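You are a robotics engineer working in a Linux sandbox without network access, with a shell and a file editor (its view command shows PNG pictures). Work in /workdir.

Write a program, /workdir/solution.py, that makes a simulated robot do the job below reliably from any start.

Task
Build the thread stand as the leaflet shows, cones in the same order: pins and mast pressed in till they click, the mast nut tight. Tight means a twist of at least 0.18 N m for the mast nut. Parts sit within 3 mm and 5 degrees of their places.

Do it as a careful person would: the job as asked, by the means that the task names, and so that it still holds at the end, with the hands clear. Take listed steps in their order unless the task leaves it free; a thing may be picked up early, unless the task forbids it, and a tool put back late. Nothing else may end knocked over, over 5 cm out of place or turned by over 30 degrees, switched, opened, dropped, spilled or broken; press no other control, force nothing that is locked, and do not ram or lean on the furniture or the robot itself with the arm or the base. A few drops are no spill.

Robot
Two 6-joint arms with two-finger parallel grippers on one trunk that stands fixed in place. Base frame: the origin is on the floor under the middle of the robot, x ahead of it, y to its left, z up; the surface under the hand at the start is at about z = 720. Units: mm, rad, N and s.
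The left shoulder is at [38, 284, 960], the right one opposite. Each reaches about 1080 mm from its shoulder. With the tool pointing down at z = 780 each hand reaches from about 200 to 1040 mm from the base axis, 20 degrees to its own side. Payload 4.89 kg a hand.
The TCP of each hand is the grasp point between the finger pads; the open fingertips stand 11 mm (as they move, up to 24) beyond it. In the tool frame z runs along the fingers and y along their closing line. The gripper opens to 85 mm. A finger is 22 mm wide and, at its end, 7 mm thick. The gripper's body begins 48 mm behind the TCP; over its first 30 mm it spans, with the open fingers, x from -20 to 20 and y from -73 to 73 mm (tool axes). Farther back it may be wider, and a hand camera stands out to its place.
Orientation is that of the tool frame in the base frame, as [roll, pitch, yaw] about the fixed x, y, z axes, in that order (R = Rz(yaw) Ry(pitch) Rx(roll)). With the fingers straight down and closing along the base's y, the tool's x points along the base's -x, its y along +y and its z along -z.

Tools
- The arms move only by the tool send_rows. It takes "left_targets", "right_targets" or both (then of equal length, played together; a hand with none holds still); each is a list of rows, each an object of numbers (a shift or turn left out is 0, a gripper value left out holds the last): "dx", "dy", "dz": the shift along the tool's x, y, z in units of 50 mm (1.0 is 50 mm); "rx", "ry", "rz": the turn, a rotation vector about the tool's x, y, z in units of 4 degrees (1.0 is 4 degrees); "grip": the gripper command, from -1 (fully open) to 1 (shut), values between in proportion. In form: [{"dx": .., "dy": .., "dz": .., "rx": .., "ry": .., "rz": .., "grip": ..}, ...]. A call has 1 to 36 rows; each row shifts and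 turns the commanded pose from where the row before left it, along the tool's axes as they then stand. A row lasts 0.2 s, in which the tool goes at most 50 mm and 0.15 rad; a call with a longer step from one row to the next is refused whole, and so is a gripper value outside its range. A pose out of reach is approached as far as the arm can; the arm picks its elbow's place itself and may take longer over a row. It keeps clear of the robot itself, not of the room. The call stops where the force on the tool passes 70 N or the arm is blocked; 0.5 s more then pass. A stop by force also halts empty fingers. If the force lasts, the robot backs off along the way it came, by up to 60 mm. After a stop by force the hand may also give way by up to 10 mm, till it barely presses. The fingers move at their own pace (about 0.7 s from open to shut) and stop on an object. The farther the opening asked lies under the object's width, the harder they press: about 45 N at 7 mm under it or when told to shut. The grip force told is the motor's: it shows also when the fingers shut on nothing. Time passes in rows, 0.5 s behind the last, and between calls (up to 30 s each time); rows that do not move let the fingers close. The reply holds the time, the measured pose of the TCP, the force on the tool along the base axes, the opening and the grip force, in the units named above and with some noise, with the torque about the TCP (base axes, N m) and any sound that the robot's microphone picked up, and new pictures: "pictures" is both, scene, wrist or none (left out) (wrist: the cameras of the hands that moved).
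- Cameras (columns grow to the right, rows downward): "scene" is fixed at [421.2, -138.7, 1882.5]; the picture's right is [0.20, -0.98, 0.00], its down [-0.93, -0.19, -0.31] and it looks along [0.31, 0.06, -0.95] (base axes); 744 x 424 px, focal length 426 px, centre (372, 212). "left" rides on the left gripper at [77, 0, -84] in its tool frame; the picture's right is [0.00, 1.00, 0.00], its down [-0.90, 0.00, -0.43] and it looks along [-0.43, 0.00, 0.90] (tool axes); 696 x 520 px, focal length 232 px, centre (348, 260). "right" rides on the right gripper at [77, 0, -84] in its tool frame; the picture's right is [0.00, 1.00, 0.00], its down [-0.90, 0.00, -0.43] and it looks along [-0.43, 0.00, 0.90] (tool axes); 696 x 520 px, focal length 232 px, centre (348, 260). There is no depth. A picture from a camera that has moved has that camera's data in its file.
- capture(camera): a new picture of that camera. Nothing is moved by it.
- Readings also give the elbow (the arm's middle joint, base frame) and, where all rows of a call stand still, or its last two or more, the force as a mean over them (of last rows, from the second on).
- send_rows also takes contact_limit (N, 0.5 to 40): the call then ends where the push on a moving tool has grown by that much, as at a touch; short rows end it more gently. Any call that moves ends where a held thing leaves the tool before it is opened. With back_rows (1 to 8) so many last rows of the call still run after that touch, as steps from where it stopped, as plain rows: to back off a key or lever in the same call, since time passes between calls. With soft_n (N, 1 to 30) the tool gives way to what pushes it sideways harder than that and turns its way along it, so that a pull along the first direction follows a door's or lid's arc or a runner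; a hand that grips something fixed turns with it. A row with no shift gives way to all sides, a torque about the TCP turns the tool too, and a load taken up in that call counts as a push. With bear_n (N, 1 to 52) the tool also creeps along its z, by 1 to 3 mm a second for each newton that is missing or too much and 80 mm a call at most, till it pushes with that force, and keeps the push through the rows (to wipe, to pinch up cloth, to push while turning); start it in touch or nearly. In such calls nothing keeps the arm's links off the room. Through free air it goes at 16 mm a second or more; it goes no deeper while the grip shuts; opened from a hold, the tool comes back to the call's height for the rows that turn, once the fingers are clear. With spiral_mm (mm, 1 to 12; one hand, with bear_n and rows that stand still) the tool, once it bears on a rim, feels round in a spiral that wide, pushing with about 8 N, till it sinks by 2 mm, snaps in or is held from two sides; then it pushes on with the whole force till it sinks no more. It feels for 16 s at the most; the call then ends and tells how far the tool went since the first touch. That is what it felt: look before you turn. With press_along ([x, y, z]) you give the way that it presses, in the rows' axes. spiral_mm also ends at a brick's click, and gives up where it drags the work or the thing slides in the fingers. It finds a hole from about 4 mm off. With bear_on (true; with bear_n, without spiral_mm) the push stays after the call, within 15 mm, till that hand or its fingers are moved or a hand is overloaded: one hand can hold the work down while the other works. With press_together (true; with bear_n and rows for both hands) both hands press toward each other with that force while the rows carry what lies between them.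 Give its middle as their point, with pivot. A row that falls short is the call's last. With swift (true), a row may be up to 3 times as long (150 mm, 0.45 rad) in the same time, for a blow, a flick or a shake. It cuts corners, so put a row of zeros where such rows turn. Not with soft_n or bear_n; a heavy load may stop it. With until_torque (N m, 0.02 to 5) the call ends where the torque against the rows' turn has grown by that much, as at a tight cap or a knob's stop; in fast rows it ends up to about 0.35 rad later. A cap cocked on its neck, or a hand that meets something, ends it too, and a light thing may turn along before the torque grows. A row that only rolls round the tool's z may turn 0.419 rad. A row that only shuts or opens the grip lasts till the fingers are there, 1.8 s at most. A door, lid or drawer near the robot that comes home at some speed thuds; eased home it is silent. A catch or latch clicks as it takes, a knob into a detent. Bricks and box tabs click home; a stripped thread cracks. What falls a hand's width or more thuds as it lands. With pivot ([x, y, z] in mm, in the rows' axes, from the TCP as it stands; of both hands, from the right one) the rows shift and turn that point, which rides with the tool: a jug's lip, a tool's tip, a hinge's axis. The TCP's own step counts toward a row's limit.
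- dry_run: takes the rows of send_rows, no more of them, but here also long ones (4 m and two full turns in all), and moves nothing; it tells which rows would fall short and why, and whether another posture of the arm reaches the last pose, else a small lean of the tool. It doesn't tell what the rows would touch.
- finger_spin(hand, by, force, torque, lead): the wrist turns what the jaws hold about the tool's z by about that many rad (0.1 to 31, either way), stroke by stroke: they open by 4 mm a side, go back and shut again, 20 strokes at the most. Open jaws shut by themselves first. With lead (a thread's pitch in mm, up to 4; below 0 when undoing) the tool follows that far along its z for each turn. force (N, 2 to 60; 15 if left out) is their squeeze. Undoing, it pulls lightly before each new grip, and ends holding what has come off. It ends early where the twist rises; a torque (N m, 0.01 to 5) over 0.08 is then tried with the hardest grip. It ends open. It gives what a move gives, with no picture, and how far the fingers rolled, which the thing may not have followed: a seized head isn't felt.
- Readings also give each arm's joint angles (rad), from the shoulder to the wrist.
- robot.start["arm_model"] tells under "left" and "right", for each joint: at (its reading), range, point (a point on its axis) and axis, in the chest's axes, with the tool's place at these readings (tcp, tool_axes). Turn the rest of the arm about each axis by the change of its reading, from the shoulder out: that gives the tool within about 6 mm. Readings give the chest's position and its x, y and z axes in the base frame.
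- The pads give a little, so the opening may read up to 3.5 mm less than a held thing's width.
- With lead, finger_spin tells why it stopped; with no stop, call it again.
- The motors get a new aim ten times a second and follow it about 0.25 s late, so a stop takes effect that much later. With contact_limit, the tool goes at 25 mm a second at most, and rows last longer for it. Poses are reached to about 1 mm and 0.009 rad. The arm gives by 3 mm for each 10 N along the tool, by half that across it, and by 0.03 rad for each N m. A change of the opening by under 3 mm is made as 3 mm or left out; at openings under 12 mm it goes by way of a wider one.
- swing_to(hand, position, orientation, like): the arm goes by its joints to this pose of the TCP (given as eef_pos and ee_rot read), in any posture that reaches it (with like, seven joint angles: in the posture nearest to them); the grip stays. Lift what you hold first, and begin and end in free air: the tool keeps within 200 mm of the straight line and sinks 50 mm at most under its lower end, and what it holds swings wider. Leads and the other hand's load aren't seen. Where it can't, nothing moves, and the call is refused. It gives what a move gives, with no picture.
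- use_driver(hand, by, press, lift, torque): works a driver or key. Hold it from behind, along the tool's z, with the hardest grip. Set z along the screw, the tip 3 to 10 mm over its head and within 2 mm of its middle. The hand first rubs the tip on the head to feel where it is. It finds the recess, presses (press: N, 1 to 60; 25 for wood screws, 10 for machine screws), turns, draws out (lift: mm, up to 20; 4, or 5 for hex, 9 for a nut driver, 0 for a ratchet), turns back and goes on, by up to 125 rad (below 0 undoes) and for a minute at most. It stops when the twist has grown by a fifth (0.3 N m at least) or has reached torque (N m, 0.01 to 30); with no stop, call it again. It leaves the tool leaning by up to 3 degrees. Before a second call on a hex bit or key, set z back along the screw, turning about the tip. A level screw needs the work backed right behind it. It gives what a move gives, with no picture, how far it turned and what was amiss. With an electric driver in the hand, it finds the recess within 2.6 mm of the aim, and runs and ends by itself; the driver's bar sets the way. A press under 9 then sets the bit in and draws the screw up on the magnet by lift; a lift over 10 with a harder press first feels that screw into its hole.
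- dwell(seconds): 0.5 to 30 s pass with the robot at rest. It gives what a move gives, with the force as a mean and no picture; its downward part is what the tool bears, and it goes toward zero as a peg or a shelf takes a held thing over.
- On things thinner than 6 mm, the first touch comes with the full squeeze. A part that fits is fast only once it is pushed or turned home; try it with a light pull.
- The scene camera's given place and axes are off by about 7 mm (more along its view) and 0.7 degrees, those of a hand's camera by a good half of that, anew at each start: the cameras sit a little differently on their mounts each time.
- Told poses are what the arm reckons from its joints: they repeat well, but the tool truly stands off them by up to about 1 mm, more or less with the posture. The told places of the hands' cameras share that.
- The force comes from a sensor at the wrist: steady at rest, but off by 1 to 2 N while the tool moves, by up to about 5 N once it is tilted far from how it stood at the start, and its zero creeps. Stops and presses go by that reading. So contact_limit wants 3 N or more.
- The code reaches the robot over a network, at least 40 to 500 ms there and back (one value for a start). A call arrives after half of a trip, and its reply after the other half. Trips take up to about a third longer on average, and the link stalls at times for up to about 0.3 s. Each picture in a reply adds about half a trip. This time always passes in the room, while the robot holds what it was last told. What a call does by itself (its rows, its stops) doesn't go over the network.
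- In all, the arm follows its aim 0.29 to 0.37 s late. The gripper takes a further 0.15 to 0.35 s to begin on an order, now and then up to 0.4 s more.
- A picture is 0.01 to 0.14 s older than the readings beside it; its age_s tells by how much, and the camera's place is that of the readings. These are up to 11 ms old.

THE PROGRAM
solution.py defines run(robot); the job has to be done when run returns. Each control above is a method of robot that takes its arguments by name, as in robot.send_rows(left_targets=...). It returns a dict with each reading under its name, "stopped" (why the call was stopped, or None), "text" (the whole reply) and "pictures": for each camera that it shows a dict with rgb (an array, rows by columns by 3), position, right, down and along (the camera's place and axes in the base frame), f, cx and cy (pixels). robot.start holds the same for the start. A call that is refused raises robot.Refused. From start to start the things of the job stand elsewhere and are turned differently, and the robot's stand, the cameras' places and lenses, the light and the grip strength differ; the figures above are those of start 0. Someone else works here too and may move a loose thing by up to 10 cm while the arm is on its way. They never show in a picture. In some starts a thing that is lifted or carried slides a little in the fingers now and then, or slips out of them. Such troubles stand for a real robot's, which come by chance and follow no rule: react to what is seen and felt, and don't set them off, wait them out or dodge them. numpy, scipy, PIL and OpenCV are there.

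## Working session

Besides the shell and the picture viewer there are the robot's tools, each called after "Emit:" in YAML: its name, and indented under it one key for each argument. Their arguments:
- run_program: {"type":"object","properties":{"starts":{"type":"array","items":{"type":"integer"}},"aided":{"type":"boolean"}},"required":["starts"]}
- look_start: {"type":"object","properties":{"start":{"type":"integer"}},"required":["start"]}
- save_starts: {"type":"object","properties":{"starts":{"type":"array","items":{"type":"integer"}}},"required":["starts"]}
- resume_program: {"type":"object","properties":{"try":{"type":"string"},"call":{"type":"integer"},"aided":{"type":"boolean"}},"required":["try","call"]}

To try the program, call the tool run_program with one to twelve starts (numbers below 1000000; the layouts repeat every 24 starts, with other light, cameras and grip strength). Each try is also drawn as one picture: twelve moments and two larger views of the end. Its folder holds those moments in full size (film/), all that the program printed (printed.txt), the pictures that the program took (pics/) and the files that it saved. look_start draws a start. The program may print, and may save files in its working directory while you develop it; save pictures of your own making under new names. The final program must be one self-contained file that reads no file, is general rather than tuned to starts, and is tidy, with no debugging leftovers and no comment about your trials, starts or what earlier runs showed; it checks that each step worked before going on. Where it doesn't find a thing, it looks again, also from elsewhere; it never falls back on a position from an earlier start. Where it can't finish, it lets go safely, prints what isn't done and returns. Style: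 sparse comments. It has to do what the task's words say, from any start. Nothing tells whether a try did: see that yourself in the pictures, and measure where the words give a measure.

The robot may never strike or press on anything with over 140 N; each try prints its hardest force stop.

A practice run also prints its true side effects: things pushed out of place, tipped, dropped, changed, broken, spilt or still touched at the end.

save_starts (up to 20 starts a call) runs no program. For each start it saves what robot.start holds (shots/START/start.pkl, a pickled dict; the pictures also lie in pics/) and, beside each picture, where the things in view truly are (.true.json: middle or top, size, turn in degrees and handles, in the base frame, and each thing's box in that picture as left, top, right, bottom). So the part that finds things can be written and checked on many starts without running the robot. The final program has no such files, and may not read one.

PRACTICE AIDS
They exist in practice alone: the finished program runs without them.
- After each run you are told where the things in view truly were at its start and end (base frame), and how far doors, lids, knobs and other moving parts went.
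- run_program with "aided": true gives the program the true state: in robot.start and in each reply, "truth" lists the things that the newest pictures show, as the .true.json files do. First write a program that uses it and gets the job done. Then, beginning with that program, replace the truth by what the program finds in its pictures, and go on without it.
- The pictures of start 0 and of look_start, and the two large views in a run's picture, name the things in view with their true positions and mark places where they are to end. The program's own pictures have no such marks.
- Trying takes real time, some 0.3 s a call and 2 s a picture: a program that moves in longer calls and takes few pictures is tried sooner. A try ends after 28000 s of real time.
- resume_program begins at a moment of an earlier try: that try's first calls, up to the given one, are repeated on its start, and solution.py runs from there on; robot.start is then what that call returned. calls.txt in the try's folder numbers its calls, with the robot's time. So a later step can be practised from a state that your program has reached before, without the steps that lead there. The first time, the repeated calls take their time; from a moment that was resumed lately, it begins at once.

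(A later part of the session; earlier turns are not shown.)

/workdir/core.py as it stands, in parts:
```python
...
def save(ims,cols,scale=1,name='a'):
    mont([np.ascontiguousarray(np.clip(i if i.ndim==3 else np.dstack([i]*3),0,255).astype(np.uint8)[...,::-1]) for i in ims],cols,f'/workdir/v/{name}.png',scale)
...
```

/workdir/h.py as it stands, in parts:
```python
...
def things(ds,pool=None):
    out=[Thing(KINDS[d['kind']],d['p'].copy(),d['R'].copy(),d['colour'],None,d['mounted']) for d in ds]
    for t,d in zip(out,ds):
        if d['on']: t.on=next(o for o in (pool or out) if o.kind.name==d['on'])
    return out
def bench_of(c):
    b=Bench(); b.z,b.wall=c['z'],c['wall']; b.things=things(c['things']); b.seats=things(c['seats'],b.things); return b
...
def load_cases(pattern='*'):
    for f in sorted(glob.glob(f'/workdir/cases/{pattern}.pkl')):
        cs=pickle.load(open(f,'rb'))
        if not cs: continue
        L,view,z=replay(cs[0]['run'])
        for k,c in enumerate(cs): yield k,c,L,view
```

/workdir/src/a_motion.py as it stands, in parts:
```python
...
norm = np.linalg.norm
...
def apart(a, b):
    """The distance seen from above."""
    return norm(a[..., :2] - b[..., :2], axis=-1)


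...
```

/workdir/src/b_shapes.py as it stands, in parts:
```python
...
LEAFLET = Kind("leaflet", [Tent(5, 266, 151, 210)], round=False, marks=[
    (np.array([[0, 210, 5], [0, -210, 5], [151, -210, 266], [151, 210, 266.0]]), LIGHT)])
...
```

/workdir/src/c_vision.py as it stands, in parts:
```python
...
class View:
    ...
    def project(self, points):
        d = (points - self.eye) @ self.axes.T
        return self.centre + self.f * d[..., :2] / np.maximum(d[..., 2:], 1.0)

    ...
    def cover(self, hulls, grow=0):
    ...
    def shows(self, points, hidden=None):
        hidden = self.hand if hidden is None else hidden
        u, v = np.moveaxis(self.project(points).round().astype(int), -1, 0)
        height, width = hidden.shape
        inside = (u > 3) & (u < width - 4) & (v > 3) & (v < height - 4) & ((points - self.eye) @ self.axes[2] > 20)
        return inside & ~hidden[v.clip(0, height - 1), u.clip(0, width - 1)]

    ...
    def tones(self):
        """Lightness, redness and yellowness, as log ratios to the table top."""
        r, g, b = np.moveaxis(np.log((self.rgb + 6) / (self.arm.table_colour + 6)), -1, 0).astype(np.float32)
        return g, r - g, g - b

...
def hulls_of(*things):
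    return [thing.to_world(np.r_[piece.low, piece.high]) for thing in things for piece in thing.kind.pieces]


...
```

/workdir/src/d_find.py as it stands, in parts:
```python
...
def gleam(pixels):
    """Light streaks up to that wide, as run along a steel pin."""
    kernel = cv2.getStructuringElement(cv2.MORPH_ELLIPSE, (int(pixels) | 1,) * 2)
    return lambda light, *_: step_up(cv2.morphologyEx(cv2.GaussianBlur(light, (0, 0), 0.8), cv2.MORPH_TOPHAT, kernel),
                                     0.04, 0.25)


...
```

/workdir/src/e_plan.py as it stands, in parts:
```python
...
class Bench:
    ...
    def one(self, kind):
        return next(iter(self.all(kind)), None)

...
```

```bash
cd /workdir && cat src/a_motion.py; cat build.py; cat lint.py
```

```text
"""Builds the thread stand in the leaflet's order: pins, pads, holders, cones, mast, guide, nut.

The hand cameras are calibrated on the guide's eyelets and the kit is found by fitting its shapes to their pictures.
Each part is looked at again before it is gripped, felt into its seat, and checked by click, picture or torque.
After any mishap the table is surveyed anew and the missing part is sought, stood up if need be, and mounted.
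"""
import copy
import itertools
from dataclasses import dataclass, field
from functools import cached_property

import cv2
import numpy as np
from scipy.ndimage import gaussian_filter1d
from scipy.optimize import least_squares
from scipy.sparse import coo_matrix
from scipy.sparse.csgraph import dijkstra
from scipy.spatial.transform import Rotation

UP = np.array([0.0, 0.0, 1.0])
norm = np.linalg.norm


class Trouble(Exception):
    """A step did not work out; the message says what was seen or felt."""


def unit(v):
    return v / np.maximum(norm(v, axis=-1, keepdims=True), 1e-9)


def wrap(angle, period=2 * np.pi):
    return (angle + period / 2) % period - period / 2


def spin(yaw):
    c, s = np.cos(yaw), np.sin(yaw)
    return np.array([[c, -s, 0], [s, c, 0], [0, 0, 1.0]])


def pitched(angle):
    c, s = np.cos(angle), np.sin(angle)
    return np.array([[c, 0, s], [0, 1.0, 0], [-s, 0, c]])


def step_up(value, low, high):
    return np.clip((value - low) / (high - low), 0, 1)


def apart(a, b):
    """The distance seen from above."""
    return norm(a[..., :2] - b[..., :2], axis=-1)


def heading(yaw):
    return np.stack([np.cos(yaw), np.sin(yaw), 0 * yaw], -1)


# ---------------------------------------------------------------- arms
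# A pose is [x, y, z, yaw, tilt]. The jaws always close along a level line;
# tilt swings the fingers about that line, towards the heading yaw.

SHOULDER, OFFSET, UPPER, FORE, WRIST, HAND = (60, 420, 960), 134, 425, 392, 100, 242
MAX_STRETCH, MAX_ROLL = 814, np.radians(171)
MAX_TURN, MAX_SINK = 0.145, 12  # in one row; sinking is slow so that an unforeseen touch stays light
CAMERA = np.array([77.0, 0, -84])


def tool_axes(q):
    ahead, tilt = heading(q[..., 3]), q[..., 4:5]
    x = -ahead * np.cos(tilt) - UP * np.sin(tilt)
    z = ahead * np.sin(tilt) - UP * np.cos(tilt)
    return np.stack([x, np.cross(z, x), z], -1)


def between(a, b, step=45.0, turn=0.13, sink=np.inf):
    """The poses after a, up to b."""
    d = b - a
    n = max(1, int(np.ceil(max(norm(d[:3]) / step, norm(d[3:]) / turn, -d[2] / sink))))
    return a + d * np.arange(1, n + 1)[:, None] / n


def moved(q, shift):
    return q + np.r_[shift, 0, 0]


def withdrawn(q, distance):
    back = -tool_axes(q)[..., 2]
    return q + distance * np.concatenate([back, 0 * back[..., :2]], -1)


class Arm:
    def __init__(self, robot, side):
        self.robot, self.side = robot, side
        self.sign = 1 if side == "left" else -1
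        self.shoulder = np.array(SHOULDER) * [1.0, self.sign, 1]
        self.camera_fix, self.table = np.zeros(6), None  # as calibrated; the table's level as this arm sees it
        self.table_colour = np.full(3, 140.0)
        self.held, self.hold = None, None  # the load in the tool's frame, and how it is held
        self.shut_width, self.clicked = 0.0, False
        self.read(robot.start)
        self.sync()
        self.idle_force = self.force

    def read(self, reply):
        self.reply = reply  #DEV
        get = lambda name: np.array(reply[f"{self.side}_{name}"], float)
        self.p, self.R = get("eef_pos"), Rotation.from_euler("xyz", get("ee_rot")).as_matrix()
        self.force, self.width, self.squeeze = get("ft_force"), float(get("grip_width")), float(get("gripper_force"))
        self.clicked |= "snap" in str(reply.get("heard"))
        pan, *_, roll = -self.sign * get("joint angles")
        yaw = np.arctan2(-self.R[0, 1], self.R[1, 1])
        tilt = np.arctan2(-self.R[2, 0], -self.R[2, 2])
        self.q = np.r_[self.p, pan - roll + wrap(yaw - pan + roll), tilt]
        return reply

    def sync(self):
        self.aim, self.aim_axes = self.q.copy(), self.R

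    def anchor(self):
        """Reckons further moves from where the hand stands, not from where it was sent."""
        self.aim[:3] = self.p

    def links(self, q):
        """Joint places for poses q, with how far the arm is stretched and the wrist rolled."""
        axes = tool_axes(q)
        x, z = axes[..., 0], axes[..., 2]
        wrist = q[..., :3] - HAND * z
        d = wrist - self.shoulder
        radius = np.maximum(norm(d[..., :2], axis=-1), OFFSET)
        pan = np.arctan2(d[..., 1], d[..., 0]) + self.sign * np.arcsin(OFFSET / radius)
        out, left = heading(pan), heading(pan + np.pi / 2)
        link = unit(np.cross(z, left))
        bend = wrist - WRIST * link
        a, b = ((bend - self.shoulder) * out).sum(-1), bend[..., 2] - self.shoulder[2]
        stretch = np.hypot(a, b)
        cosine = (UPPER ** 2 + stretch ** 2 - FORE ** 2) / (2 * UPPER * stretch)
        rise = np.arctan2(b, a) + np.arccos(np.clip(cosine, -1, 1))
        elbow = self.shoulder + UPPER * (out * np.cos(rise)[..., None] + UP * np.sin(rise)[..., None])
        roll = np.arctan2((np.cross(-link, x) * z).sum(-1), (-link * x).sum(-1))
        roll = pan - q[..., 3] + wrap(roll - pan + q[..., 3])
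        ok = (stretch < MAX_STRETCH) & (a > 220) & (abs(roll) < MAX_ROLL)
        ok &= abs((z * left).sum(-1)) < 0.8
        return dict(axes=axes, wrist=wrist, bend=bend, elbow=elbow, link=link,
                    outward=left * self.sign, stretch=stretch, roll=roll, ok=ok)

    def load(self):
        return self.held.carried(self.p, self.R)

    def gripping(self):
        return self.width > self.shut_width - 3 and self.squeeze > 1.2

    def bearing(self, point):
        d = np.asarray(point)[:2] - self.shoulder[:2]
        return np.arctan2(d[1], d[0])

    def rows(self, poses):
        rows = []
        for q in poses:
            shift = self.aim_axes.T @ (q[:3] - self.aim[:3])
            turn = Rotation.from_matrix(self.aim_axes.T @ tool_axes(q)).as_rotvec()
            turn *= MAX_TURN / max(norm(turn), MAX_TURN)
            values = np.r_[shift / 50, np.degrees(turn) / 4]
            rows.append(dict(zip(("dx", "dy", "dz", "rx", "ry", "rz"), map(float, values))))
            self.aim, self.aim_axes = q.copy(), self.aim_axes @ Rotation.from_rotvec(turn).as_matrix()
        return rows

    def send(self, rows, **options):
        """Returns why the rows were cut short, or None."""
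        try:
            reply = self.read(self.robot.send_rows(**{f"{self.side}_targets": rows}, **options))
        except self.robot.Refused:
            self.sync()
            raise
        short = "out of reach" in reply["text"] or norm(self.p - self.aim[:3]) > 30
        stopped = reply["stopped"] or ("it fell short of its aim" if short else None)
        if stopped:
            self.sync()
        return stopped

    def follow(self, *corners, step=45.0, **options):
        corners = [self.aim, *corners]
        poses = np.concatenate([between(a, b, step, sink=MAX_SINK) for a, b in zip(corners, corners[1:])])
        for start in range(0, len(poses), 36):
            stopped = self.send(self.rows(poses[start:start + 36]), **options)
            if stopped:
                return stopped

    def wait(self, seconds=0.5):
        self.read(self.robot.dwell(seconds=seconds))

    def jaws(self, width):
        """Sends the fingers to the width and waits till they rest."""
        opening = width > self.width
        self.send([{"grip": 1 - width / 42.5}])
        for _ in range(4):
            before = self.width
            if opening and before > width - 2.5:
                break
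            self.wait()
            if abs(self.width - before) < 0.5:
                break

    def settle(self, target, point=np.zeros(3), within=0.45):
        """Brings a point that rides with the tool (tool axes) over the target."""
        for _ in range(4):
            miss = (target - self.p - self.R @ point) * [1, 1, 0]
            if norm(miss) < within:
                break
            self.follow(moved(self.aim, miss if norm(miss) > 1.5 else 0.7 * miss))

    def picture(self):
        return self.robot.capture(camera=self.side)["pictures"][self.side]
import glob,sys
src=''.join(open(f).read() for f in sorted(glob.glob('/workdir/src/[a-y]_*.py')))
if 'final' in sys.argv:
    src=''.join(l for l in src.splitlines(True) if '#DEV' not in l)
else:
    if len(sys.argv)>1: src+="\n\nimport sys\nsys.path.insert(0,'/workdir')\nimport dev\n"
    else:
        d=open('/workdir/dev.py').read()
        src+="\n\nimport pickle, types\n"+d[d.index('class Rec'):d.index('def rundir')]+"dev=types.SimpleNamespace(Rec=Rec,pickle=pickle)\n"
    src+='''
np.set_printoptions(suppress=True,precision=1,linewidth=250)
def note(*a):
    f=lambda x: f'{x:.2f}' if isinstance(x,float) else str(x)
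    open('notes.txt','a').write(f'{REC.n} t{REC.clock:.0f} '+' '.join(map(f,a))+'\\n')
'''
    for a in sys.argv[1:]: src+=open(a).read()
open('/workdir/solution.py','w').write(src)
import ast,sys,collections,re
src=open('solution.py').read(); tree=ast.parse(src)
loads=collections.Counter(n.id for n in ast.walk(tree) if isinstance(n,ast.Name) and isinstance(n.ctx,ast.Load))
attrs=collections.Counter(n.attr for n in ast.walk(tree) if isinstance(n,ast.Attribute) and isinstance(n.ctx,ast.Load))
for n in ast.walk(tree):
    if isinstance(n,(ast.FunctionDef,ast.ClassDef)) and not loads[n.name] and not attrs[n.name] and not n.name.startswith('__') and n.name!='run': print('unused def',n.name)
    if isinstance(n,ast.FunctionDef):
        st={x.id for x in ast.walk(n) if isinstance(x,ast.Name) and isinstance(x.ctx,ast.Store)}|{a.arg for a in n.args.args}
        ld={x.id for x in ast.walk(n) if isinstance(x,ast.Name) and isinstance(x.ctx,ast.Load)}
        u=st-ld-{'_','self','light','red','yellow'}
        if u: print('unused in',n.name,u)
    if isinstance(n,ast.Attribute) and isinstance(n.ctx,ast.Store) and not attrs[n.attr]: print('unused attr',n.attr)
for n in tree.body:
    if isinstance(n,ast.Assign):
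        for x in ast.walk(n):
            if isinstance(x,ast.Name) and isinstance(x.ctx,ast.Store) and not loads[x.id]: print('unused global',x.id)
    if isinstance(n,(ast.Import,ast.ImportFrom)):
        for a in n.names:
            if not loads[a.asname or a.name]: print('unused import',a.name)
print('long',[(i+1,len(l)) for i,l in enumerate(src.splitlines()) if len(l)>120], len(src.splitlines()))
print(re.findall(r'.*(?:note\(|dev\.|DEV|open\().*',src))
```

```bash
cd /workdir && cat t56.py; cat t32.py; cat x_inject031.py; cat h.py
```

```text
# seek on a logged case with the logged inspections; argv: pattern cases...; draws the result
from h import *
import sys,core,os
cv2.setNumThreads(1)
ims=[]
for k,c,L,view in load_cases(sys.argv[1]):
    if sys.argv[2:] and str(k) not in sys.argv[2:] or os.environ.get('KIND',c['wanted']['kind'])!=c['wanted']['kind']: continue
    b=bench_of(c); j=Job(FakeRobot(L[0][2])); j.bench=b; j.stock=things(c['stock']); j.base=b.one(BASE)
    wanted=[s for s in b.seats if s.kind.name==c['wanted']['kind'] and s.colour==c['wanted']['colour']][0]
    views=[view(i) for i in c['views']]; earlier=[view(i) for i in c['earlier']]; used=[]
    def inspect(t,*_):
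        lead,ids=min(c['inspections'],key=lambda x:apart(things([{**x[0],'on':None}])[0].middle,t.middle))
        d=apart(things([{**lead,'on':None}])[0].middle,t.middle)
        used[:]=[view(i) for i in ids] if d<70 else nearest(views,t.middle); return list(used)
    def note(*a):
        if a[0]=='guesses': print(c['run'],k,'leads',[(p.tolist(),s) for p,s in a[2][:4]])
        if a[0]=='recognised': print('   rec',a[2].round(),a[3],round(a[4],2),flush=True)
    def adopt(p):
        print('   ADOPT',p.middle.round(),p.R.round(2).tolist()); ims.extend(overlay(v,[p],420,30) for v in used[:3])
    core.note=note; j.inspect=inspect; j.adopt=adopt
    t0=time.time(); j.seek(wanted,views,earlier); print('   ',round(time.time()-t0),'s')
if ims: save(ims,3)
# leads and close recognition for each stray search; argv: pattern, [cases]
from h import *
import sys,core,os
cv2.setNumThreads(1)
pat=sys.argv[1]; only=[int(a) for a in sys.argv[2:]]
last=None
for k,c,L,view in load_cases(pat):
    if only and k not in only: continue
    if not c['earlier'] or os.environ.get('KIND',c['wanted']['kind'])!=c['wanted']['kind']: continue
    b=bench_of(c); hi=max([c['n']]+[i for _,ids in c['inspections'] for i in ids])
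    tr=truth_of(c,L,b,c['views'][0],hi)
    MANUAL={('024_start122',3):(906,-69,727),('024_start120',6):(973,-108,727)}
    if c['wanted']['kind'] in('mast','nut'): tr=[(np.array(MANUAL[c['run'],k]),0)] if (c['run'],k) in MANUAL else [(things([{**c['adopted'],'on':None}])[0].middle,0)] if c['adopted'] and not c['adopted']['on'] and c['run']!='024_start122' else []
    if not only and (not tr or last is not None and len(tr)==1 and norm(tr[0][0]-last)<3): continue
    if tr: last=tr[0][0]
    j=Job(FakeRobot(L[0][2])); j.bench=b; j.stock=things(c['stock']); j.base=b.one(BASE)
    wanted=[s for s in b.seats if s.kind.name==c['wanted']['kind'] and s.colour==c['wanted']['colour']][0]
    views=[view(i) for i in c['views']]; earlier=[view(i) for i in c['earlier']]
    log=[]
    def inspect(t,*_):
        lead,ids=min(c['inspections'],key=lambda x:apart(things([{**x[0],'on':None}])[0].middle,t.middle))
        d=apart(things([{**lead,'on':None}])[0].middle,t.middle)
        return [view(i) for i in ids] if d<70 else nearest(views,t.middle)
    err=lambda p: min([norm(p-t[0]) for t in tr],default=-1)
    def note(*a):
        if a[0]=='guesses': log.append('leads '+' '.join(f'{s:.2f}@{err(p):.0f}' for p,s in a[2][:5]))
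        if a[0]=='recognised': log.append(f'rec {a[4]:.2f}@{err(a[2]):.0f} t{np.degrees(np.arccos(a[3][2])):.0f}')
    core.note=note; j.inspect=inspect; j.adopt=lambda p: log.append(f'ADOPT@{err(p.middle):.1f}')
    t0=time.time(); j.seek(wanted,views,earlier)
    print(c['run'][-3:],k,c['wanted']['colour'],c['wanted']['kind'],[t[1] for t in tr],*log,f'{time.time()-t0:.0f}s',flush=True)
import os, random
START=int(os.getcwd().split('start')[-1]); RNG=random.Random(START)
PLANS=[({PIN:1},15),({HOLDER:.5,CONE:.7},3)]
ODDS,STOP=PLANS[START%2]; LIMIT=2200
_carry=Hands.carry; LAST=[None]
def carry(self,arm,goal):
    key=len(self.bench.seats)
    if RNG.random()<ODDS.get(arm.held.kind,0)*(1 if key!=LAST[0] else .15):
        LAST[0]=key
        corners=[arm.aim,*self.bench.low_route(arm,goal)[0]]
        poses=np.concatenate([between(a,b,26) for a,b in zip(corners,corners[1:])])[:36]
        k=RNG.randrange(max(len(poses)-2,1)); rows=arm.rows(poses[:k+4]); rows[k]['grip']=1-(arm.hold[0].width+6)/42.5
        note('INJECT',arm.held,arm.held.carried(poses[min(k+1,len(poses)-1),:3],tool_axes(poses[min(k+1,len(poses)-1)])).p)
        arm.send(rows); arm.wait(1); arm.shut_width=99
        self.move(arm,arm.aim)
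    _carry(self,arm,goal)
Hands.carry=carry
_step=Job.step
class Done(Exception): pass
def step(self):
    if len(self.bench.seats)<=STOP and STOP or REC.clock>LIMIT: raise Done
    _step(self)
Job.step=step
_run=run
def run(robot):
    try: _run(robot)
    except Done: print('stopped')
from core import *
KINDS={k.name:k for k in (BASE,RACK,BOARD,PEDESTAL,CRADLE,TRESTLE,LEAFLET,PIN,PAD,HOLDER,CONE,MAST,GUIDE,NUT)}
TRUE={'pin':'spool pin','pad':'pad','holder':'holder','cone':'thread cone','mast':'mast','guide':'guide','nut':'nut'}
def things(ds,pool=None):
    out=[Thing(KINDS[d['kind']],d['p'].copy(),d['R'].copy(),d['colour'],None,d['mounted']) for d in ds]
    for t,d in zip(out,ds):
        if d['on']: t.on=next(o for o in (pool or out) if o.kind.name==d['on'])
    return out
def bench_of(c):
    b=Bench(); b.z,b.wall=c['z'],c['wall']; b.things=things(c['things']); b.seats=things(c['seats'],b.things); return b
def truth_of(c,L,b,lo,hi):
    """true centres of unaccounted parts of the wanted kind"""
    w=c['wanted']; out={}
    for i in range(lo,min(hi+1,len(L))):
        for t in L[i][2].get('truth',[]):
            if TRUE[w['kind']] in t['name'] and w['colour'] in t['name'] and 'board' not in t['name'] and not(w['kind']=='mast' and 'nut' in t['name']) and 'cradle' not in t['name']:
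                p=np.array(t['centre'],float)
                if all(norm(p-k.middle)>8 for k in b.all(KINDS[w['kind']])): out[tuple(np.round(p/10))]=(p,t.get('tilt'))
    return list(out.values())
def load_cases(pattern='*'):
    for f in sorted(glob.glob(f'/workdir/cases/{pattern}.pkl')):
        cs=pickle.load(open(f,'rb'))
        if not cs: continue
        L,view,z=replay(cs[0]['run'])
        for k,c in enumerate(cs): yield k,c,L,view
```

```bash
cd /workdir && cat src/c_vision.py
```

```text
# ---------------------------------------------------------------- seeing

class View:
    """A hand camera's picture, with the hand itself masked out."""

    def __init__(self, picture, arm):
        self.arm, self.tool, self.width = arm, (arm.p, arm.R), arm.width
        self.load = hulls_of(arm.load()) if arm.held else []
        self.rgb = picture["rgb"].astype(np.float32)
        u, _, v = np.linalg.svd(np.array([picture[k] for k in ("right", "down", "along")], float))
        self.told = np.array(picture["position"], float), u @ v
        self.f, self.centre = picture["f"], np.array([picture["cx"], picture["cy"]]) - 0.5
        self.fresh = 1.0
        self.refresh()

    def correct(self, fix):
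        eye, axes = self.told
        self.eye, self.axes = eye + fix[:3] @ axes, Rotation.from_rotvec(fix[3:] / 100).as_matrix() @ axes

    def refresh(self):
        self.correct(self.arm.camera_fix)
        p, R = self.tool
        fingers = self.cover([h @ R.T + p for h in hand_hulls(self.width)], 3 if self.arm.table else 20)
        self.hand = fingers | self.cover(self.load, 5)

    def project(self, points):
        d = (points - self.eye) @ self.axes.T
        return self.centre + self.f * d[..., :2] / np.maximum(d[..., 2:], 1.0)

    def rays(self, pixels):
        xy = (pixels - self.centre) / self.f
        return unit(np.concatenate([xy, np.ones_like(xy[..., :1])], -1) @ self.axes)

    def cover(self, hulls, grow=0):
        mask = np.zeros(self.rgb.shape[:2], np.uint8)
        for points in hulls:
            if ((points - self.eye) @ self.axes[2]).min() > 5:
                cv2.fillConvexPoly(mask, cv2.convexHull(self.project(points).round().astype(np.int32)), 1)
        if grow:
            mask = cv2.dilate(mask, np.ones((2 * abs(grow) + 1,) * 2, np.uint8))
        return mask > 0

    def shows(self, points, hidden=None):
        hidden = self.hand if hidden is None else hidden
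        u, v = np.moveaxis(self.project(points).round().astype(int), -1, 0)
        height, width = hidden.shape
        inside = (u > 3) & (u < width - 4) & (v > 3) & (v < height - 4) & ((points - self.eye) @ self.axes[2] > 20)
        return inside & ~hidden[v.clip(0, height - 1), u.clip(0, width - 1)]

    def sample(self, image, points):
        pixels = self.project(points).astype(np.float32)
        return cv2.remap(image, pixels[..., 0], pixels[..., 1], cv2.INTER_LINEAR)

    def tones(self):
        """Lightness, redness and yellowness, as log ratios to the table top."""
        r, g, b = np.moveaxis(np.log((self.rgb + 6) / (self.arm.table_colour + 6)), -1, 0).astype(np.float32)
        return g, r - g, g - b

    def news(self, earlier, gone, known):
        """This view, weighted by how it differs from an earlier one, or else from its own background."""
        now = np.log(self.rgb + 10)
        then = np.log(cv2.medianBlur(self.rgb.astype(np.uint8), 101) + np.float32(10))
        if earlier:
            pixels = np.dstack(np.indices(self.hand.shape)[::-1])
            old = np.log(earlier.sample(earlier.rgb, self.eye + 450 * self.rays(pixels)) + 10)
            same = ~(self.hand | earlier.hand | self.cover(hulls_of(*gone), 5))
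            then[same] = old[same] + np.median(now[same] - old[same], 0)
        view = copy.copy(self)
        change = np.maximum(now - cv2.dilate(then, None), cv2.erode(then, None) - now).max(2)
        view.fresh, view.hand = step_up(change, 0.05, 0.2), self.hand | self.cover(hulls_of(*known), 2)
        return view


def hulls_of(*things):
    return [thing.to_world(np.r_[piece.low, piece.high]) for thing in things for piece in thing.kind.pieces]


def outline_edges(piece, eye):
    low, high = piece.low, piece.high
    next_low, next_high = np.roll(low, -1, 0), np.roll(high, -1, 0)
    facing = (np.cross(next_low - low, high - low) * (eye - low)).sum(1) > 0
    top, bottom, sides = facing != (eye[2] > high[0, 2]), facing != (eye[2] < low[0, 2]), facing != np.roll(facing, 1)
    sides &= isinstance(piece, Round) or high[0, 2] - low[0, 2] > 50
    return np.r_[high[top], low[bottom], low[sides]], np.r_[next_high[top], next_low[bottom], high[sides]]


def edge_points(view, thing, hidden):
    """Points on the edges that the view should show: place, direction, inner side and contrast."""
    kind, eye = thing.kind, (view.eye - thing.p) @ thing.R
    loops = [(loop, np.roll(loop, -1, 0), loop.mean(0), contrast, hidden) for loop, contrast in kind.marks
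             if unit(eye - loop[0]) @ unit(np.cross(*np.diff(loop[:3], axis=0))) > 0.25]
    if kind.outline is not None:
        hulls = hulls_of(thing)
        for i, piece in enumerate(kind.pieces):
            behind = hidden | view.cover(hulls[:i] + hulls[i + 1:], 1)
            loops.append((*outline_edges(piece, eye), np.r_[piece.low, piece.high].mean(0), kind.outline, behind))
    found = [np.zeros((0, 4, 3))]
    for starts, ends, middle, contrast, mask in loops:
        for a, b in zip(starts, ends):
            length = norm(b - a)
            n = int(np.clip(length / 3, 1, 24))
            rim = 0.1 if length > 50 else 0.15
            points = a + (b - a) * (rim + (1 - 2 * rim) * (np.arange(n)[:, None] + 0.5) / n)
            points = points[view.shows(thing.to_world(points), mask)]
            found.append(np.stack(np.broadcast_arrays(points, (b - a) / length, middle, contrast), 1))
    return np.concatenate(found)


def find_edges(view, thing, edges, reach):
    """Where the picture has these edges, within reach pixels of the thing's present pose."""
    points, along, middles, contrast = np.moveaxis(edges, 1, 0)
    pixels = view.project(thing.to_world(points))
    across = unit(view.project(thing.to_world(points + 0.1 * along)) - pixels)[:, ::-1] * [1, -1]
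    across *= np.sign((across * (pixels - view.project(thing.to_world(middles)))).sum(1))[:, None]
    steps = np.arange(-reach - 2, reach + 2.01, 0.25)
    line = (pixels[:, None] + across[:, None] * steps[:, None]).astype(np.float32)
    colours = cv2.remap(view.rgb, line[..., 0], line[..., 1], cv2.INTER_CUBIC, borderMode=cv2.BORDER_REPLICATE)
    fall = -4 * gaussian_filter1d(colours * (140 / view.arm.table_colour), 2.5, axis=1, order=1)[:, 7:-7]
    strength = np.where(contrast.any(1)[:, None], (fall * contrast[:, None]).sum(2), norm(fall, axis=2) / 1.7)
    steps, inner = steps[8:-8], strength[:, 1:-1]
    peaks = (inner >= strength[:, :-2]) & (inner > strength[:, 2:]) & (inner > 2.0)
    merit = np.where(peaks, inner * (1 - 0.5 * (steps / reach) ** 2), 0)
    i, k = np.arange(len(edges)), merit.argmax(1)
    a, b, c = strength[i, k], strength[i, k + 1], strength[i, k + 2]
    offset = steps[k] + 0.125 * (a - c) / np.minimum(a - 2 * b + c, -1e-6)
    ok = peaks.any(1)
    return points[ok], (pixels + across * offset[:, None])[ok], across[ok], b[ok]


def on_table(thing, x):
    """Free to slide and, where that shows, to turn."""
    turn = x[2] / 100 * (not (thing.kind.round and abs(thing.axis[2]) > 0.98))
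    return Thing(thing.kind, thing.p + [x[0], x[1], 0], spin(turn) @ thing.R, thing.colour)


def in_space(thing, x):
    turn = Rotation.from_rotvec(thing.R @ (x[3:] * [1, 1, not thing.kind.round]) / 100).as_matrix()
    return thing.carried(thing.middle - turn @ thing.middle + x[:3], turn)


def in_hole(thing, x):
    """Free to lean and turn in a wide hole."""
    pivot, turn = thing.at(0, 0, 17), Rotation.from_rotvec(thing.R @ x / 100).as_matrix()
    return thing.carried(pivot - turn @ pivot, turn)


def fit(views, thing, reaches=(6, 4, 2.5, 1.5), free=on_table, leeway=(20, 20, 20), blockers=(), strict=False):
    """Fits the thing's edges to the views; returns it with the share of its edges that match.

    If strict, faint edges count less, and so do edges that all face one way, as the table's own do."""
    x, leeway = np.zeros(len(leeway)), np.array(leeway, float)
    hidden = [v.hand | v.cover(hulls_of(*blockers), 2) for v in views]
    for reach in reaches:
        now = free(thing, x)
        sought = [(v, edge_points(v, now, h)) for v, h in zip(views, hidden)]
        found = [(v, *find_edges(v, now, e, reach)) for v, e in sought if len(e)]
        total = sum(len(e) for _, e in sought)
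        if sum(len(f[1]) for f in found) < 8:
            return thing, 0.0

        def misses(y):
            trial = free(thing, y)
            return np.concatenate([((v.project(trial.to_world(p)) - q) * n).sum(1) for v, p, q, n, _ in found])

        strength = np.concatenate([f[4] for f in found])
        weights = np.sqrt(np.minimum(strength / 10, 1))
        x = least_squares(lambda y: np.r_[misses(y) * weights, 0.3 * y / leeway], x,
                          loss="cauchy", f_scale=0.3 * reach, max_nfev=25).x
    thing, match = free(thing, x), 0.0
    for view, points, pixels, across, strength in found:
        points = thing.to_world(points)
        slack = 0.5 + 0.7 * view.f / norm(points - view.eye, axis=1)
        close = abs(((view.project(points) - pixels) * across).sum(1)) < slack
        votes = close * np.minimum(strength / (12 if strict else 5), 1)
        match += votes.sum() - strict * 0.7 * norm(votes @ across)
    return thing, match / max(total, 60 if strict else 16)


class Plan:
    """The table from above, on a grid."""

    def __init__(self, middle=(760, 0), half=(440, 780), cell=2.0):
        self.cell = cell
        x, y = (np.arange(m - h, m + h, cell) for m, h in zip(middle, half))
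        self.xy = np.stack(np.meshgrid(x, y, indexing="ij"), -1)

    def level(self, z):
        return np.dstack([self.xy, np.full(self.xy.shape[:2], z)])

    def blend(self, views, feature, z, match=None):
        """A feature of the pictures laid on the level z and averaged; steep, near views count most."""
        points, total, weights = self.level(z), 0, 1e-9
        for view in views:
            image = view.sample((feature(*view.tones()) * view.fresh).astype(np.float32), points)
            weight = view.shows(points).astype(np.float32)
            if match is not None:
                image = likeness(image, match)
                weight = cv2.erode(weight, np.ones(match.shape, np.uint8), borderValue=0)
            weight *= ((view.eye[2] - z) / norm(points - view.eye, axis=-1)) ** 3
            total, weights = total + image * weight, weights + weight
        return (total / weights).astype(np.float32)

    def stencil(self, reach, pattern, yaw=0.0):
        steps = np.arange(-(reach // self.cell), reach // self.cell + 1) * self.cell
        x, y = np.meshgrid(steps, steps, indexing="ij")
        c, s = np.cos(yaw), np.sin(yaw)
        return cv2.GaussianBlur(pattern(c * x + s * y, c * y - s * x).astype(np.float32), (3, 3), 0.6)

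    def contrast(self, image, reach, inside, around, yaw=0.0):
        a, b = self.stencil(reach, inside, yaw), self.stencil(reach, around, yaw)
        return cv2.filter2D(image, -1, a / a.sum() - b / b.sum(), borderType=cv2.BORDER_CONSTANT)

    def best_turns(self, image, reach, inside, around, degrees):
        """For each cell, the greatest contrast and the yaw that gives it."""
        scores = np.array([self.contrast(image, reach, inside, around, yaw) for yaw in np.radians(degrees)])
        return scores.max(0), np.radians(degrees)[scores.argmax(0)]

    def peaks(self, score, least, spacing, most=8):
        score = score.copy()
        for _ in range(most):
            cell = np.unravel_index(score.argmax(), score.shape)
            if score[cell] < least:
                return
            yield self.xy[cell], cell
            score[norm(self.xy - self.xy[cell], axis=-1) < spacing] = -1


def likeness(image, pattern):
    """Correlation with the pattern; faint texture scores low."""
    size, pattern = pattern.shape, (pattern - pattern.mean()) / pattern.std()
    spread = cv2.blur(image * image, size) - cv2.blur(image, size) ** 2
    return cv2.filter2D(image, -1, pattern / pattern.size) / np.sqrt(np.maximum(spread, 0) + 0.08 ** 2)


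def lightness(light, red, yellow):
    return np.exp(light)


def find_guide(views, plan, z):
    """The guide, by the row of its four eyelets; z is the level of its underside."""
    ring = plan.stencil(10, lambda x, y: (np.hypot(x, y) > 3) & (np.hypot(x, y) < 7.3))
    best, guide = 0.5, None
    for view in views:
        score = plan.blend([view], lightness, z + 10, ring)
        for a, b in itertools.combinations([xy for xy, _ in plan.peaks(score, 0.4, 30, 12)], 2):
            if abs(norm(a - b) - 270) < 12:
                row = (a + b) / 2 + np.array(PLACES)[:, None] * unit(a - b)
                merit = np.mean([score[norm(plan.xy - p, axis=-1) < 6].max(initial=0) for p in row])
                if merit > best:
                    yaw = wrap(np.arctan2(*(a - b)[::-1]) - np.pi / 2, np.pi)
                    best, guide = merit, Thing(GUIDE, np.r_[(a + b) / 2, z], spin(yaw))
    return guide


def eyelet(view, guess):
    """The pixel of the eyelet that lies near the guess, or None."""
    plan = Plan(guess[:2], (34, 34), 1.0)
    ring = plan.stencil(10, lambda x, y: (np.hypot(x, y) > 3) & (np.hypot(x, y) < 7.3))
    for xy, _ in plan.peaks(plan.blend([view], lightness, guess[2], ring), 0.6, 30, 1):
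        ring, match = fit([view], Thing(EYELET, np.r_[xy, guess[2]]), (2.5, 1.5, 1.5))
        if match > 0.8:
            return view.project(ring.p)


def calibrate(views, guide):
    """Finds how the camera truly sits on the hand, and the level of the guide's eyelets."""
    marks = np.array([guide.at(0, y, 10) for y in PLACES])
    seen = [(view, k, eyelet(view, marks[k])) for view in views for k in range(4)]
    seen = [s for s in seen if s[2] is not None]
    if len(seen) < 10:
        raise Trouble("too few of the guide's eyelets were seen to check a hand camera")

    def misses(x):
        for view in views:
            view.correct(x[:6])
        trial = on_table(guide, x[6:9])
        pixels = [view.project(trial.at(0, PLACES[k], 10 + x[9])) - pixel for view, k, pixel in seen]
        return np.concatenate(pixels + [0.01 * x])

    result = least_squares(misses, np.zeros(10), loss="soft_l1", f_scale=0.3)
    if np.median(abs(result.fun)) > 0.5:
        raise Trouble("the views of the guide do not agree")
    return result.x[:6], marks[0, 2] + result.x[9]
```

```bash
cd /workdir && cat src/b_shapes.py | sed -n 1,235p
```

```text
# ---------------------------------------------------------------- the kit
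# Sizes in mm. A part's frame has its origin under its middle, z up, y along its length.

LIGHT, DARK = (0.3, 0.3, 0.3), (-0.3, -0.3, -0.3)
RED, WARM, ANY = (0.7, -0.7, 0), (0.7, 0, -0.7), (0, 0, 0)
CIRCLE = heading(np.arange(36) * np.pi / 18)
SQUARE = np.array([[1, -1, 0], [1, 1, 0], [-1, 1, 0], [-1, -1, 0.0]])


def disc(z, r, y=0):
    return CIRCLE * r + [0, y, z]


def oblong(z, half_x, half_y):
    return SQUARE * [half_x, half_y, 0] + [0, 0, z]


class Round:
    def __init__(self, z0, z1, r0, r1=None):
        self.z, self.r = (z0, z1), (r0, r1 or r0)
        self.low, self.high = disc(z0, self.r[0]), disc(z1, self.r[1])

    def roof(self, p, margin):
        """The height of its top over the points, or 0 beside it."""
        return (np.hypot(p[..., 0], p[..., 1]) < self.r[1] + margin) * self.z[1]

    def distance(self, p):
        side = np.hypot(p[..., 0], p[..., 1]) - np.interp(p[..., 2], self.z, self.r)
        end = np.maximum(self.z[0] - p[..., 2], p[..., 2] - self.z[1])
        return np.hypot(np.maximum(side, 0), np.maximum(end, 0)) + np.minimum(np.maximum(side, end), 0)


class Block:
    def __init__(self, z0, z1, half_x, half_y):
        self.middle, self.half = UP * (z0 + z1) / 2, np.array([half_x, half_y, (z1 - z0) / 2])
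        self.low, self.high, self.z_top = oblong(z0, half_x, half_y), oblong(z1, half_x, half_y), z1

    def roof(self, p, margin):
        return ((abs(p) - self.half)[..., :2].max(-1) < margin) * self.z_top

    def distance(self, p):
        d = abs(p - self.middle) - self.half
        return norm(np.maximum(d, 0), axis=-1) + np.minimum(d.max(-1), 0)


class Tent:
    """The leaflet with its prop; the printed face rises from over the y axis."""

    def __init__(self, z0, z1, depth, half_y):
        self.z, self.half_y, self.slope = (z0, z1), half_y, (z1 - z0) / depth
        self.low = oblong(z0, depth / 2, half_y) + [depth / 2, 0, 0]
        self.high = oblong(z1, 1, half_y) + [depth, 0, 0]

    def roof(self, p, margin):
        x = p[..., 0] + margin
        return (abs(p[..., 1]) < self.half_y + margin) * (x > 0) * (self.z[0] + x * self.slope)

    def distance(self, p):
        face = (p[..., 2] - self.z[0] - p[..., 0] * self.slope) / np.hypot(1, self.slope)
        d = np.stack([face, abs(p[..., 1]) - self.half_y, p[..., 2] - self.z[1]], -1)
        return norm(np.maximum(d, 0), axis=-1) + np.minimum(d.max(-1), 0)


@dataclass(eq=False)
class Kind:
    name: str
    pieces: list
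    outline: tuple = None  # how the part's colour differs from what lies around it
    marks: list = field(default_factory=list)  # anticlockwise flat loops, with how inside differs from outside
    round: bool = True
    postures: tuple = ()  # in which it can come to rest, its length along x

    @property
    def height(self):
        return self.pieces[-1].high[0, 2]

    @cached_property
    def skin(self):
        """Points all over the surface."""
        points = []
        for piece in self.pieces:
            for share in np.linspace(0, 1, 2 + int((piece.high[0, 2] - piece.low[0, 2]) / 14)):
                loop = (piece.low + share * (piece.high - piece.low))[::3 if isinstance(piece, Round) else 1]
                for a, b in zip(loop, np.roll(loop, -1, 0)):
                    points += list(np.linspace(a, b, 1 + int(norm(b - a) / 16), endpoint=False))
        for r in np.arange(7, self.pieces[0].low[0, 0] - 5, 10) if self.round else ():
            points += list(disc(0, r)[::4])
        return np.array(points)

    @cached_property
    def radius(self):
        return norm(self.skin, axis=1).max()


PLACES = (135, 55, -55, -135)
RACK_PINS, RACK_MAST, RACK_FLOOR = (95, 50, 5, -40), -90, 6
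CONE_ORDER = ("brown", "blue", "yellow", "white")
STANDING, LYING, INVERTED = pitched(0), pitched(np.pi / 2), pitched(np.pi)
ACROSS = np.pi / 2

BASE = Kind("base", [Block(0, 18, 42, 175), Block(18, 44, 13, 17)], round=False, marks=[
    (oblong(18, 42, 175), LIGHT), (oblong(44, 6.7, 10.7), DARK), *[(disc(18, 6, y), DARK) for y in PLACES]])
RACK = Kind("rack", [Block(0, 40, 30, 120)], WARM, round=False, marks=[
    (disc(39, 11.2, RACK_MAST), DARK), *[(disc(39, 5.8, y), DARK) for y in RACK_PINS]])
BOARD = Kind("pad board", [Block(0, 4, 79, 79)], round=False)
PEDESTAL = Kind("pedestal", [Round(0, 18, 12)])
CRADLE = Kind("cradle", [Block(0, 4, 19, 88)], round=False)
TRESTLE = Kind("trestle", [Block(0, 18, 19, 7)], round=False)
LEAFLET = Kind("leaflet", [Tent(5, 266, 151, 210)], round=False, marks=[
    (np.array([[0, 210, 5], [0, -210, 5], [151, -210, 266], [151, 210, 266.0]]), LIGHT)])
FLAT = (BASE, RACK, BOARD, PEDESTAL, CRADLE, TRESTLE)

PIN = Kind("pin", [Round(0, 86, 5), Round(86, 90, 5, 3.5)], ANY, postures=(LYING,))
PAD = Kind("pad", [Round(0, 7, 28)], DARK, [(disc(7, 7), ANY)], postures=(STANDING,))
HOLDER = Kind("holder", [Round(0, 24, 21, 18.5), Round(24, 40, 12)], RED, [(disc(40, 5.5), DARK)],
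              postures=(STANDING, LYING, INVERTED))
CONE = Kind("cone", [Round(0, 9, 27), Round(9, 98, 29.3, 20.8), Round(98, 115, 14.9, 14.2)], ANY,
            [(disc(116, 10.8), DARK)], postures=(STANDING, LYING))
COLLAR = Block(210, 215, 8.5, 12.5)
MAST = Kind("mast", [Block(0, 210, 5, 9), COLLAR, Block(215, 224, 5, 9), Round(224, 236, 3)], ANY,
            [(np.r_[COLLAR.low[[i - 1, i]], COLLAR.high[[i, i - 1]]], DARK) for i in range(4)],
            round=False, postures=(LYING, LYING @ spin(ACROSS)))
GUIDE = Kind("guide", [Block(0, 10, 11, 148)], marks=[(disc(10, 7, y), LIGHT) for y in PLACES],
             round=False, postures=(spin(ACROSS),))
NUT = Kind("nut", [Round(0, 3, 9), Round(4, 15.2, 13.6)], WARM, [(disc(16, 3.1), DARK), (disc(0, 4)[::-1], DARK)],
           postures=(STANDING, LYING, INVERTED))
PARTS, PRESSED = (PIN, PAD, HOLDER, CONE, MAST, GUIDE, NUT), (PIN, MAST)

FINGERTIPS = Kind("fingertips", [Block(0, 8, 1, 1)], round=False)
SHEAF = Kind("leaning mast", [Round(0, 236, 12, 45)])
EYELET = Kind("eyelet", [], marks=[(disc(0, 7), LIGHT)])
PIN_TOP = Kind("pin", [Round(70, 86, 5), Round(86, 90, 5, 3.5)], ANY, [(disc(90, 3.5), ANY)])
SOCKET = Kind("socket", [], marks=[(oblong(44, 6.7, 10.7), DARK), (oblong(44, 13, 17), ANY)], round=False)


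@dataclass(eq=False)
class Thing:
    kind: Kind
    p: np.ndarray
    R: np.ndarray = field(default_factory=lambda: np.eye(3))
    colour: str = ""
    on: "Thing" = None  # what carries it
    mounted: bool = False

    def __str__(self):
        return f"{self.colour} {self.kind.name}".strip()

    @property
    def yaw(self):
        return np.arctan2(-self.R[0, 1], self.R[1, 1])

    @property
    def axis(self):
        return self.R[:, 2]

    @property
    def upright(self):
        return self.axis[2] > 0.98

    @property
    def middle(self):
        return self.at(0, 0, self.kind.height / 2)

    @property
    def skin(self):
        return self.to_world(self.kind.skin)

    @property
    def lengthwise(self):
        """The yaw along which it is longest."""
        x, y = np.linalg.svd(self.skin[:, :2] - self.skin[:, :2].mean(0), full_matrices=False)[2][0]
        return np.arctan2(y, x)

    def shifted(self, shift):
        return Thing(self.kind, self.p + shift, self.R, self.colour)

    def at(self, *local):
        return self.p + self.R @ np.array(local, float)

    def to_world(self, points):
        return points @ self.R.T + self.p

    def carried(self, p, R):
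        return Thing(self.kind, p + R @ self.p, R @ self.R, self.colour)

    def seen_from(self, p, R):
        return self.carried(-R.T @ p, R.T)

    def distance(self, points):
        local = (points - self.p) @ self.R
        return np.min([piece.distance(local) for piece in self.kind.pieces], 0)


def mismatch(a, b):
    """How far the farthest point of one thing is from its place in the other; half turns of bars don't count."""
    if a.kind.round:
        return max(norm(a.p - b.p), norm(a.middle - b.middle), 0.5 * a.kind.radius * norm(a.axis - b.axis))
    return norm(a.p - b.p) + 100 * (abs(wrap(a.yaw - b.yaw, np.pi)) + norm(a.axis - b.axis))


def needs_standing(part):
    return not part.upright and part.kind not in PRESSED


def fingertip(width):
    """How far the fingertips stand beyond the TCP."""
    return np.sqrt(57 ** 2 - (width / 2 - 6) ** 2) - 32.5


def hand_hulls(width):
    gap, tip = width / 2, fingertip(width)
    finger = list(itertools.product((-11.5, 11.5), (gap, gap + 13), (tip - 40, tip)))
    linkage = [(s * x, y, z) for s in (-1, 1) for x, y, z in (
        (15, gap, tip - 38), (15, gap + 33, tip - 42), (20, 73, -90), (20, 5, -76), (20, gap - 1, tip - 48))]
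    palm = list(itertools.product((-20, 20), (-30, 30), (-90, -48)))
    return [np.array(palm)] + [np.array(h) * [1, s, 1] for h in (finger, linkage) for s in (-1, 1)]


def finger_points(width, opening):
    """The outline of the fingertips, from shut on this width to open."""
    tip = fingertip(width)
    return np.array([(x, s * y, tip - h) for x in (-11, 0, 11) for h, back in ((0, 7), (6, 12), (15, 12), (24, 12))
                     for y in (width / 2 + 3, opening / 2 + back) for s in (-1, 1)])


def hand_spheres(width):
    gap, tip = width / 2, fingertip(width)
    finger = [(x, gap + y, tip - h, r) for x in (-6, 6) for y, h, r in ((4, 4.5, 5), (5.5, 14, 6.5), (5.5, 25, 6.5))]
    side = finger + [(0, gap + 8, tip - 36, 13), (0, gap + 18, tip - 48, 16), (0, 54, -68, 20), (0, 54, -88, 20),
                     (0, 27, -68, 20)]
    rest = [(0, 0, -68, 20), (0, 0, -92, 24), (-38, 0, -98, 24), (80, 0, -100, 22), (52, 0, -112, 16),
            *[(0, 0, -h, 42) for h in (132, 165, 200, 240, 268)]]
    return np.array([(x, s * y, z, r) for s in (-1, 1) for x, y, z, r in side] + rest, float)
```

```bash
cd /workdir && export OMP_NUM_THREADS=1 && timeout 500 python t56.py 031_start186 0 1 2; cat t71.py; cat t68.py
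```

```text
031_start186 0 leads [([937.0, -217.0, 771.0], 0.8), ([982.0, -51.0, 725.0], 0.48), ([796.0, 205.0, 771.0], -0.13), ([796.0, 125.0, 771.0], -0.22)]
   rec [ 937. -217.  771.] [0.0, 0.0, 1.0] 0.05
   rec [983. -48. 725.] [-0.01, -1.0, -0.0] 0.26
   rec [796. 205. 771.] [0.0, 0.0, 1.0] 0.07
    12 s
031_start186 1 leads [([982.0, -63.0, 725.0], 0.75), ([1194.0, 55.0, 725.0], 0.63), ([937.0, -217.0, 771.0], 0.59), ([796.0, 15.0, 771.0], 0.48)]
   rec [982. -57. 725.] [0.02, 1.0, -0.0] 0.24
   rec [1195.  191.  725.] [-0.04, -1.0, -0.0] 0.05
   rec [ 937. -217.  771.] [0.0, 0.0, 1.0] 0.13
    10 s
031_start186 2 leads [([937.0, -217.0, 771.0], 0.81), ([982.0, -57.0, 725.0], 0.48), ([796.0, 15.0, 771.0], -0.12), ([796.0, 125.0, 771.0], -0.19)]
   rec [ 979. -277.  727.] [0.01, 1.0, -0.05] 0.06
   rec [982. -40. 725.] [-0.01, -1.0, 0.0] 0.24
   rec [796.  15. 771.] [0.0, 0.0, 1.0] 0.12
    11 s
# crops round a point: RUN x y z half ids...
from core import *
import sys
L,view,z=replay(sys.argv[1]); pt=np.array(sys.argv[2:5],float); ims=[]
for i in map(int,sys.argv[6:]):
    v=view(i); u=v.project(pt); h=float(sys.argv[5])*v.f/norm(v.eye-pt)
    ims.append(overlay(v,[],500,box=(*u,h),text=f'{i} {v.eye.round()}'))
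save(ims,4)
# crops of a case's inspection views and nearest survey views round a point: RUN case x y z
from h import *
import sys
pt=np.array(sys.argv[3:6],float); ims=[]
for k,c,L,view in load_cases(sys.argv[1]):
    if k!=int(sys.argv[2]): continue
    b=bench_of(c)
    ids=[i for l,ii in c['inspections'] if apart(things([{**l,'on':None}])[0].middle,pt)<70 for i in ii]
    sv=sorted((i for i in c['views'] if view(i).shows(pt)),key=lambda i:norm(view(i).eye-pt))[:4]
    print(ids,sv,truth_of(c,L,b,c['views'][0],max(ids+[c['n']])), b.one(LEAFLET).p,b.one(LEAFLET).yaw)
    for i in ids+sv:
        v=view(i); u=v.project(pt); h=90*v.f/norm(v.eye-pt)
        ims.append(overlay(v,[b.one(LEAFLET)],420,box=(*u,h),text=f'{i} {v.eye.round()}'))
save(ims,4)
```

```bash
cd /workdir && export OMP_NUM_THREADS=1 && cat > t75.py <<'EOF'
# gleam image and masks for a case: RUN case x y z
from h import *
import sys
pt=np.array(sys.argv[3:6],float); ims=[]
for k,c,L,view in load_cases(sys.argv[1]):
    if k!=int(sys.argv[2]): continue
    b=bench_of(c)
    ids=[i for l,ii in c['inspections'] if apart(things([{**l,'on':None}])[0].middle,pt)<70 for i in ii]
    sv=sorted((i for i in c['views'] if view(i).shows(pt)),key=lambda i:norm(view(i).eye-pt))[:2]
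    rows=[[],[]]
    for i in ids+sv:
        v=view(i); u=v.project(pt); h=int(90*v.f/norm(v.eye-pt))
        g=gleam(2+10*v.f/norm(v.eye-pt))(*v.tones()); m=v.cover(hulls_of(b.one(LEAFLET)))
        crop=lambda im: cv2.resize(cv2.getRectSubPix(im.astype(np.uint8),(2*h,2*h),tuple(map(float,u))),(420,420),interpolation=cv2.INTER_CUBIC)
        rows[0].append(crop(v.rgb)); rows[1].append(crop(np.dstack([g*255,g*255,np.maximum(g*255,m*120)])))
    from PIL import Image
    Image.fromarray(np.vstack([np.hstack(r) for r in rows])).save('v/a.png')
EOF
python t75.py 031_start186 1 982 -58 725
```

```text
(no output)
```

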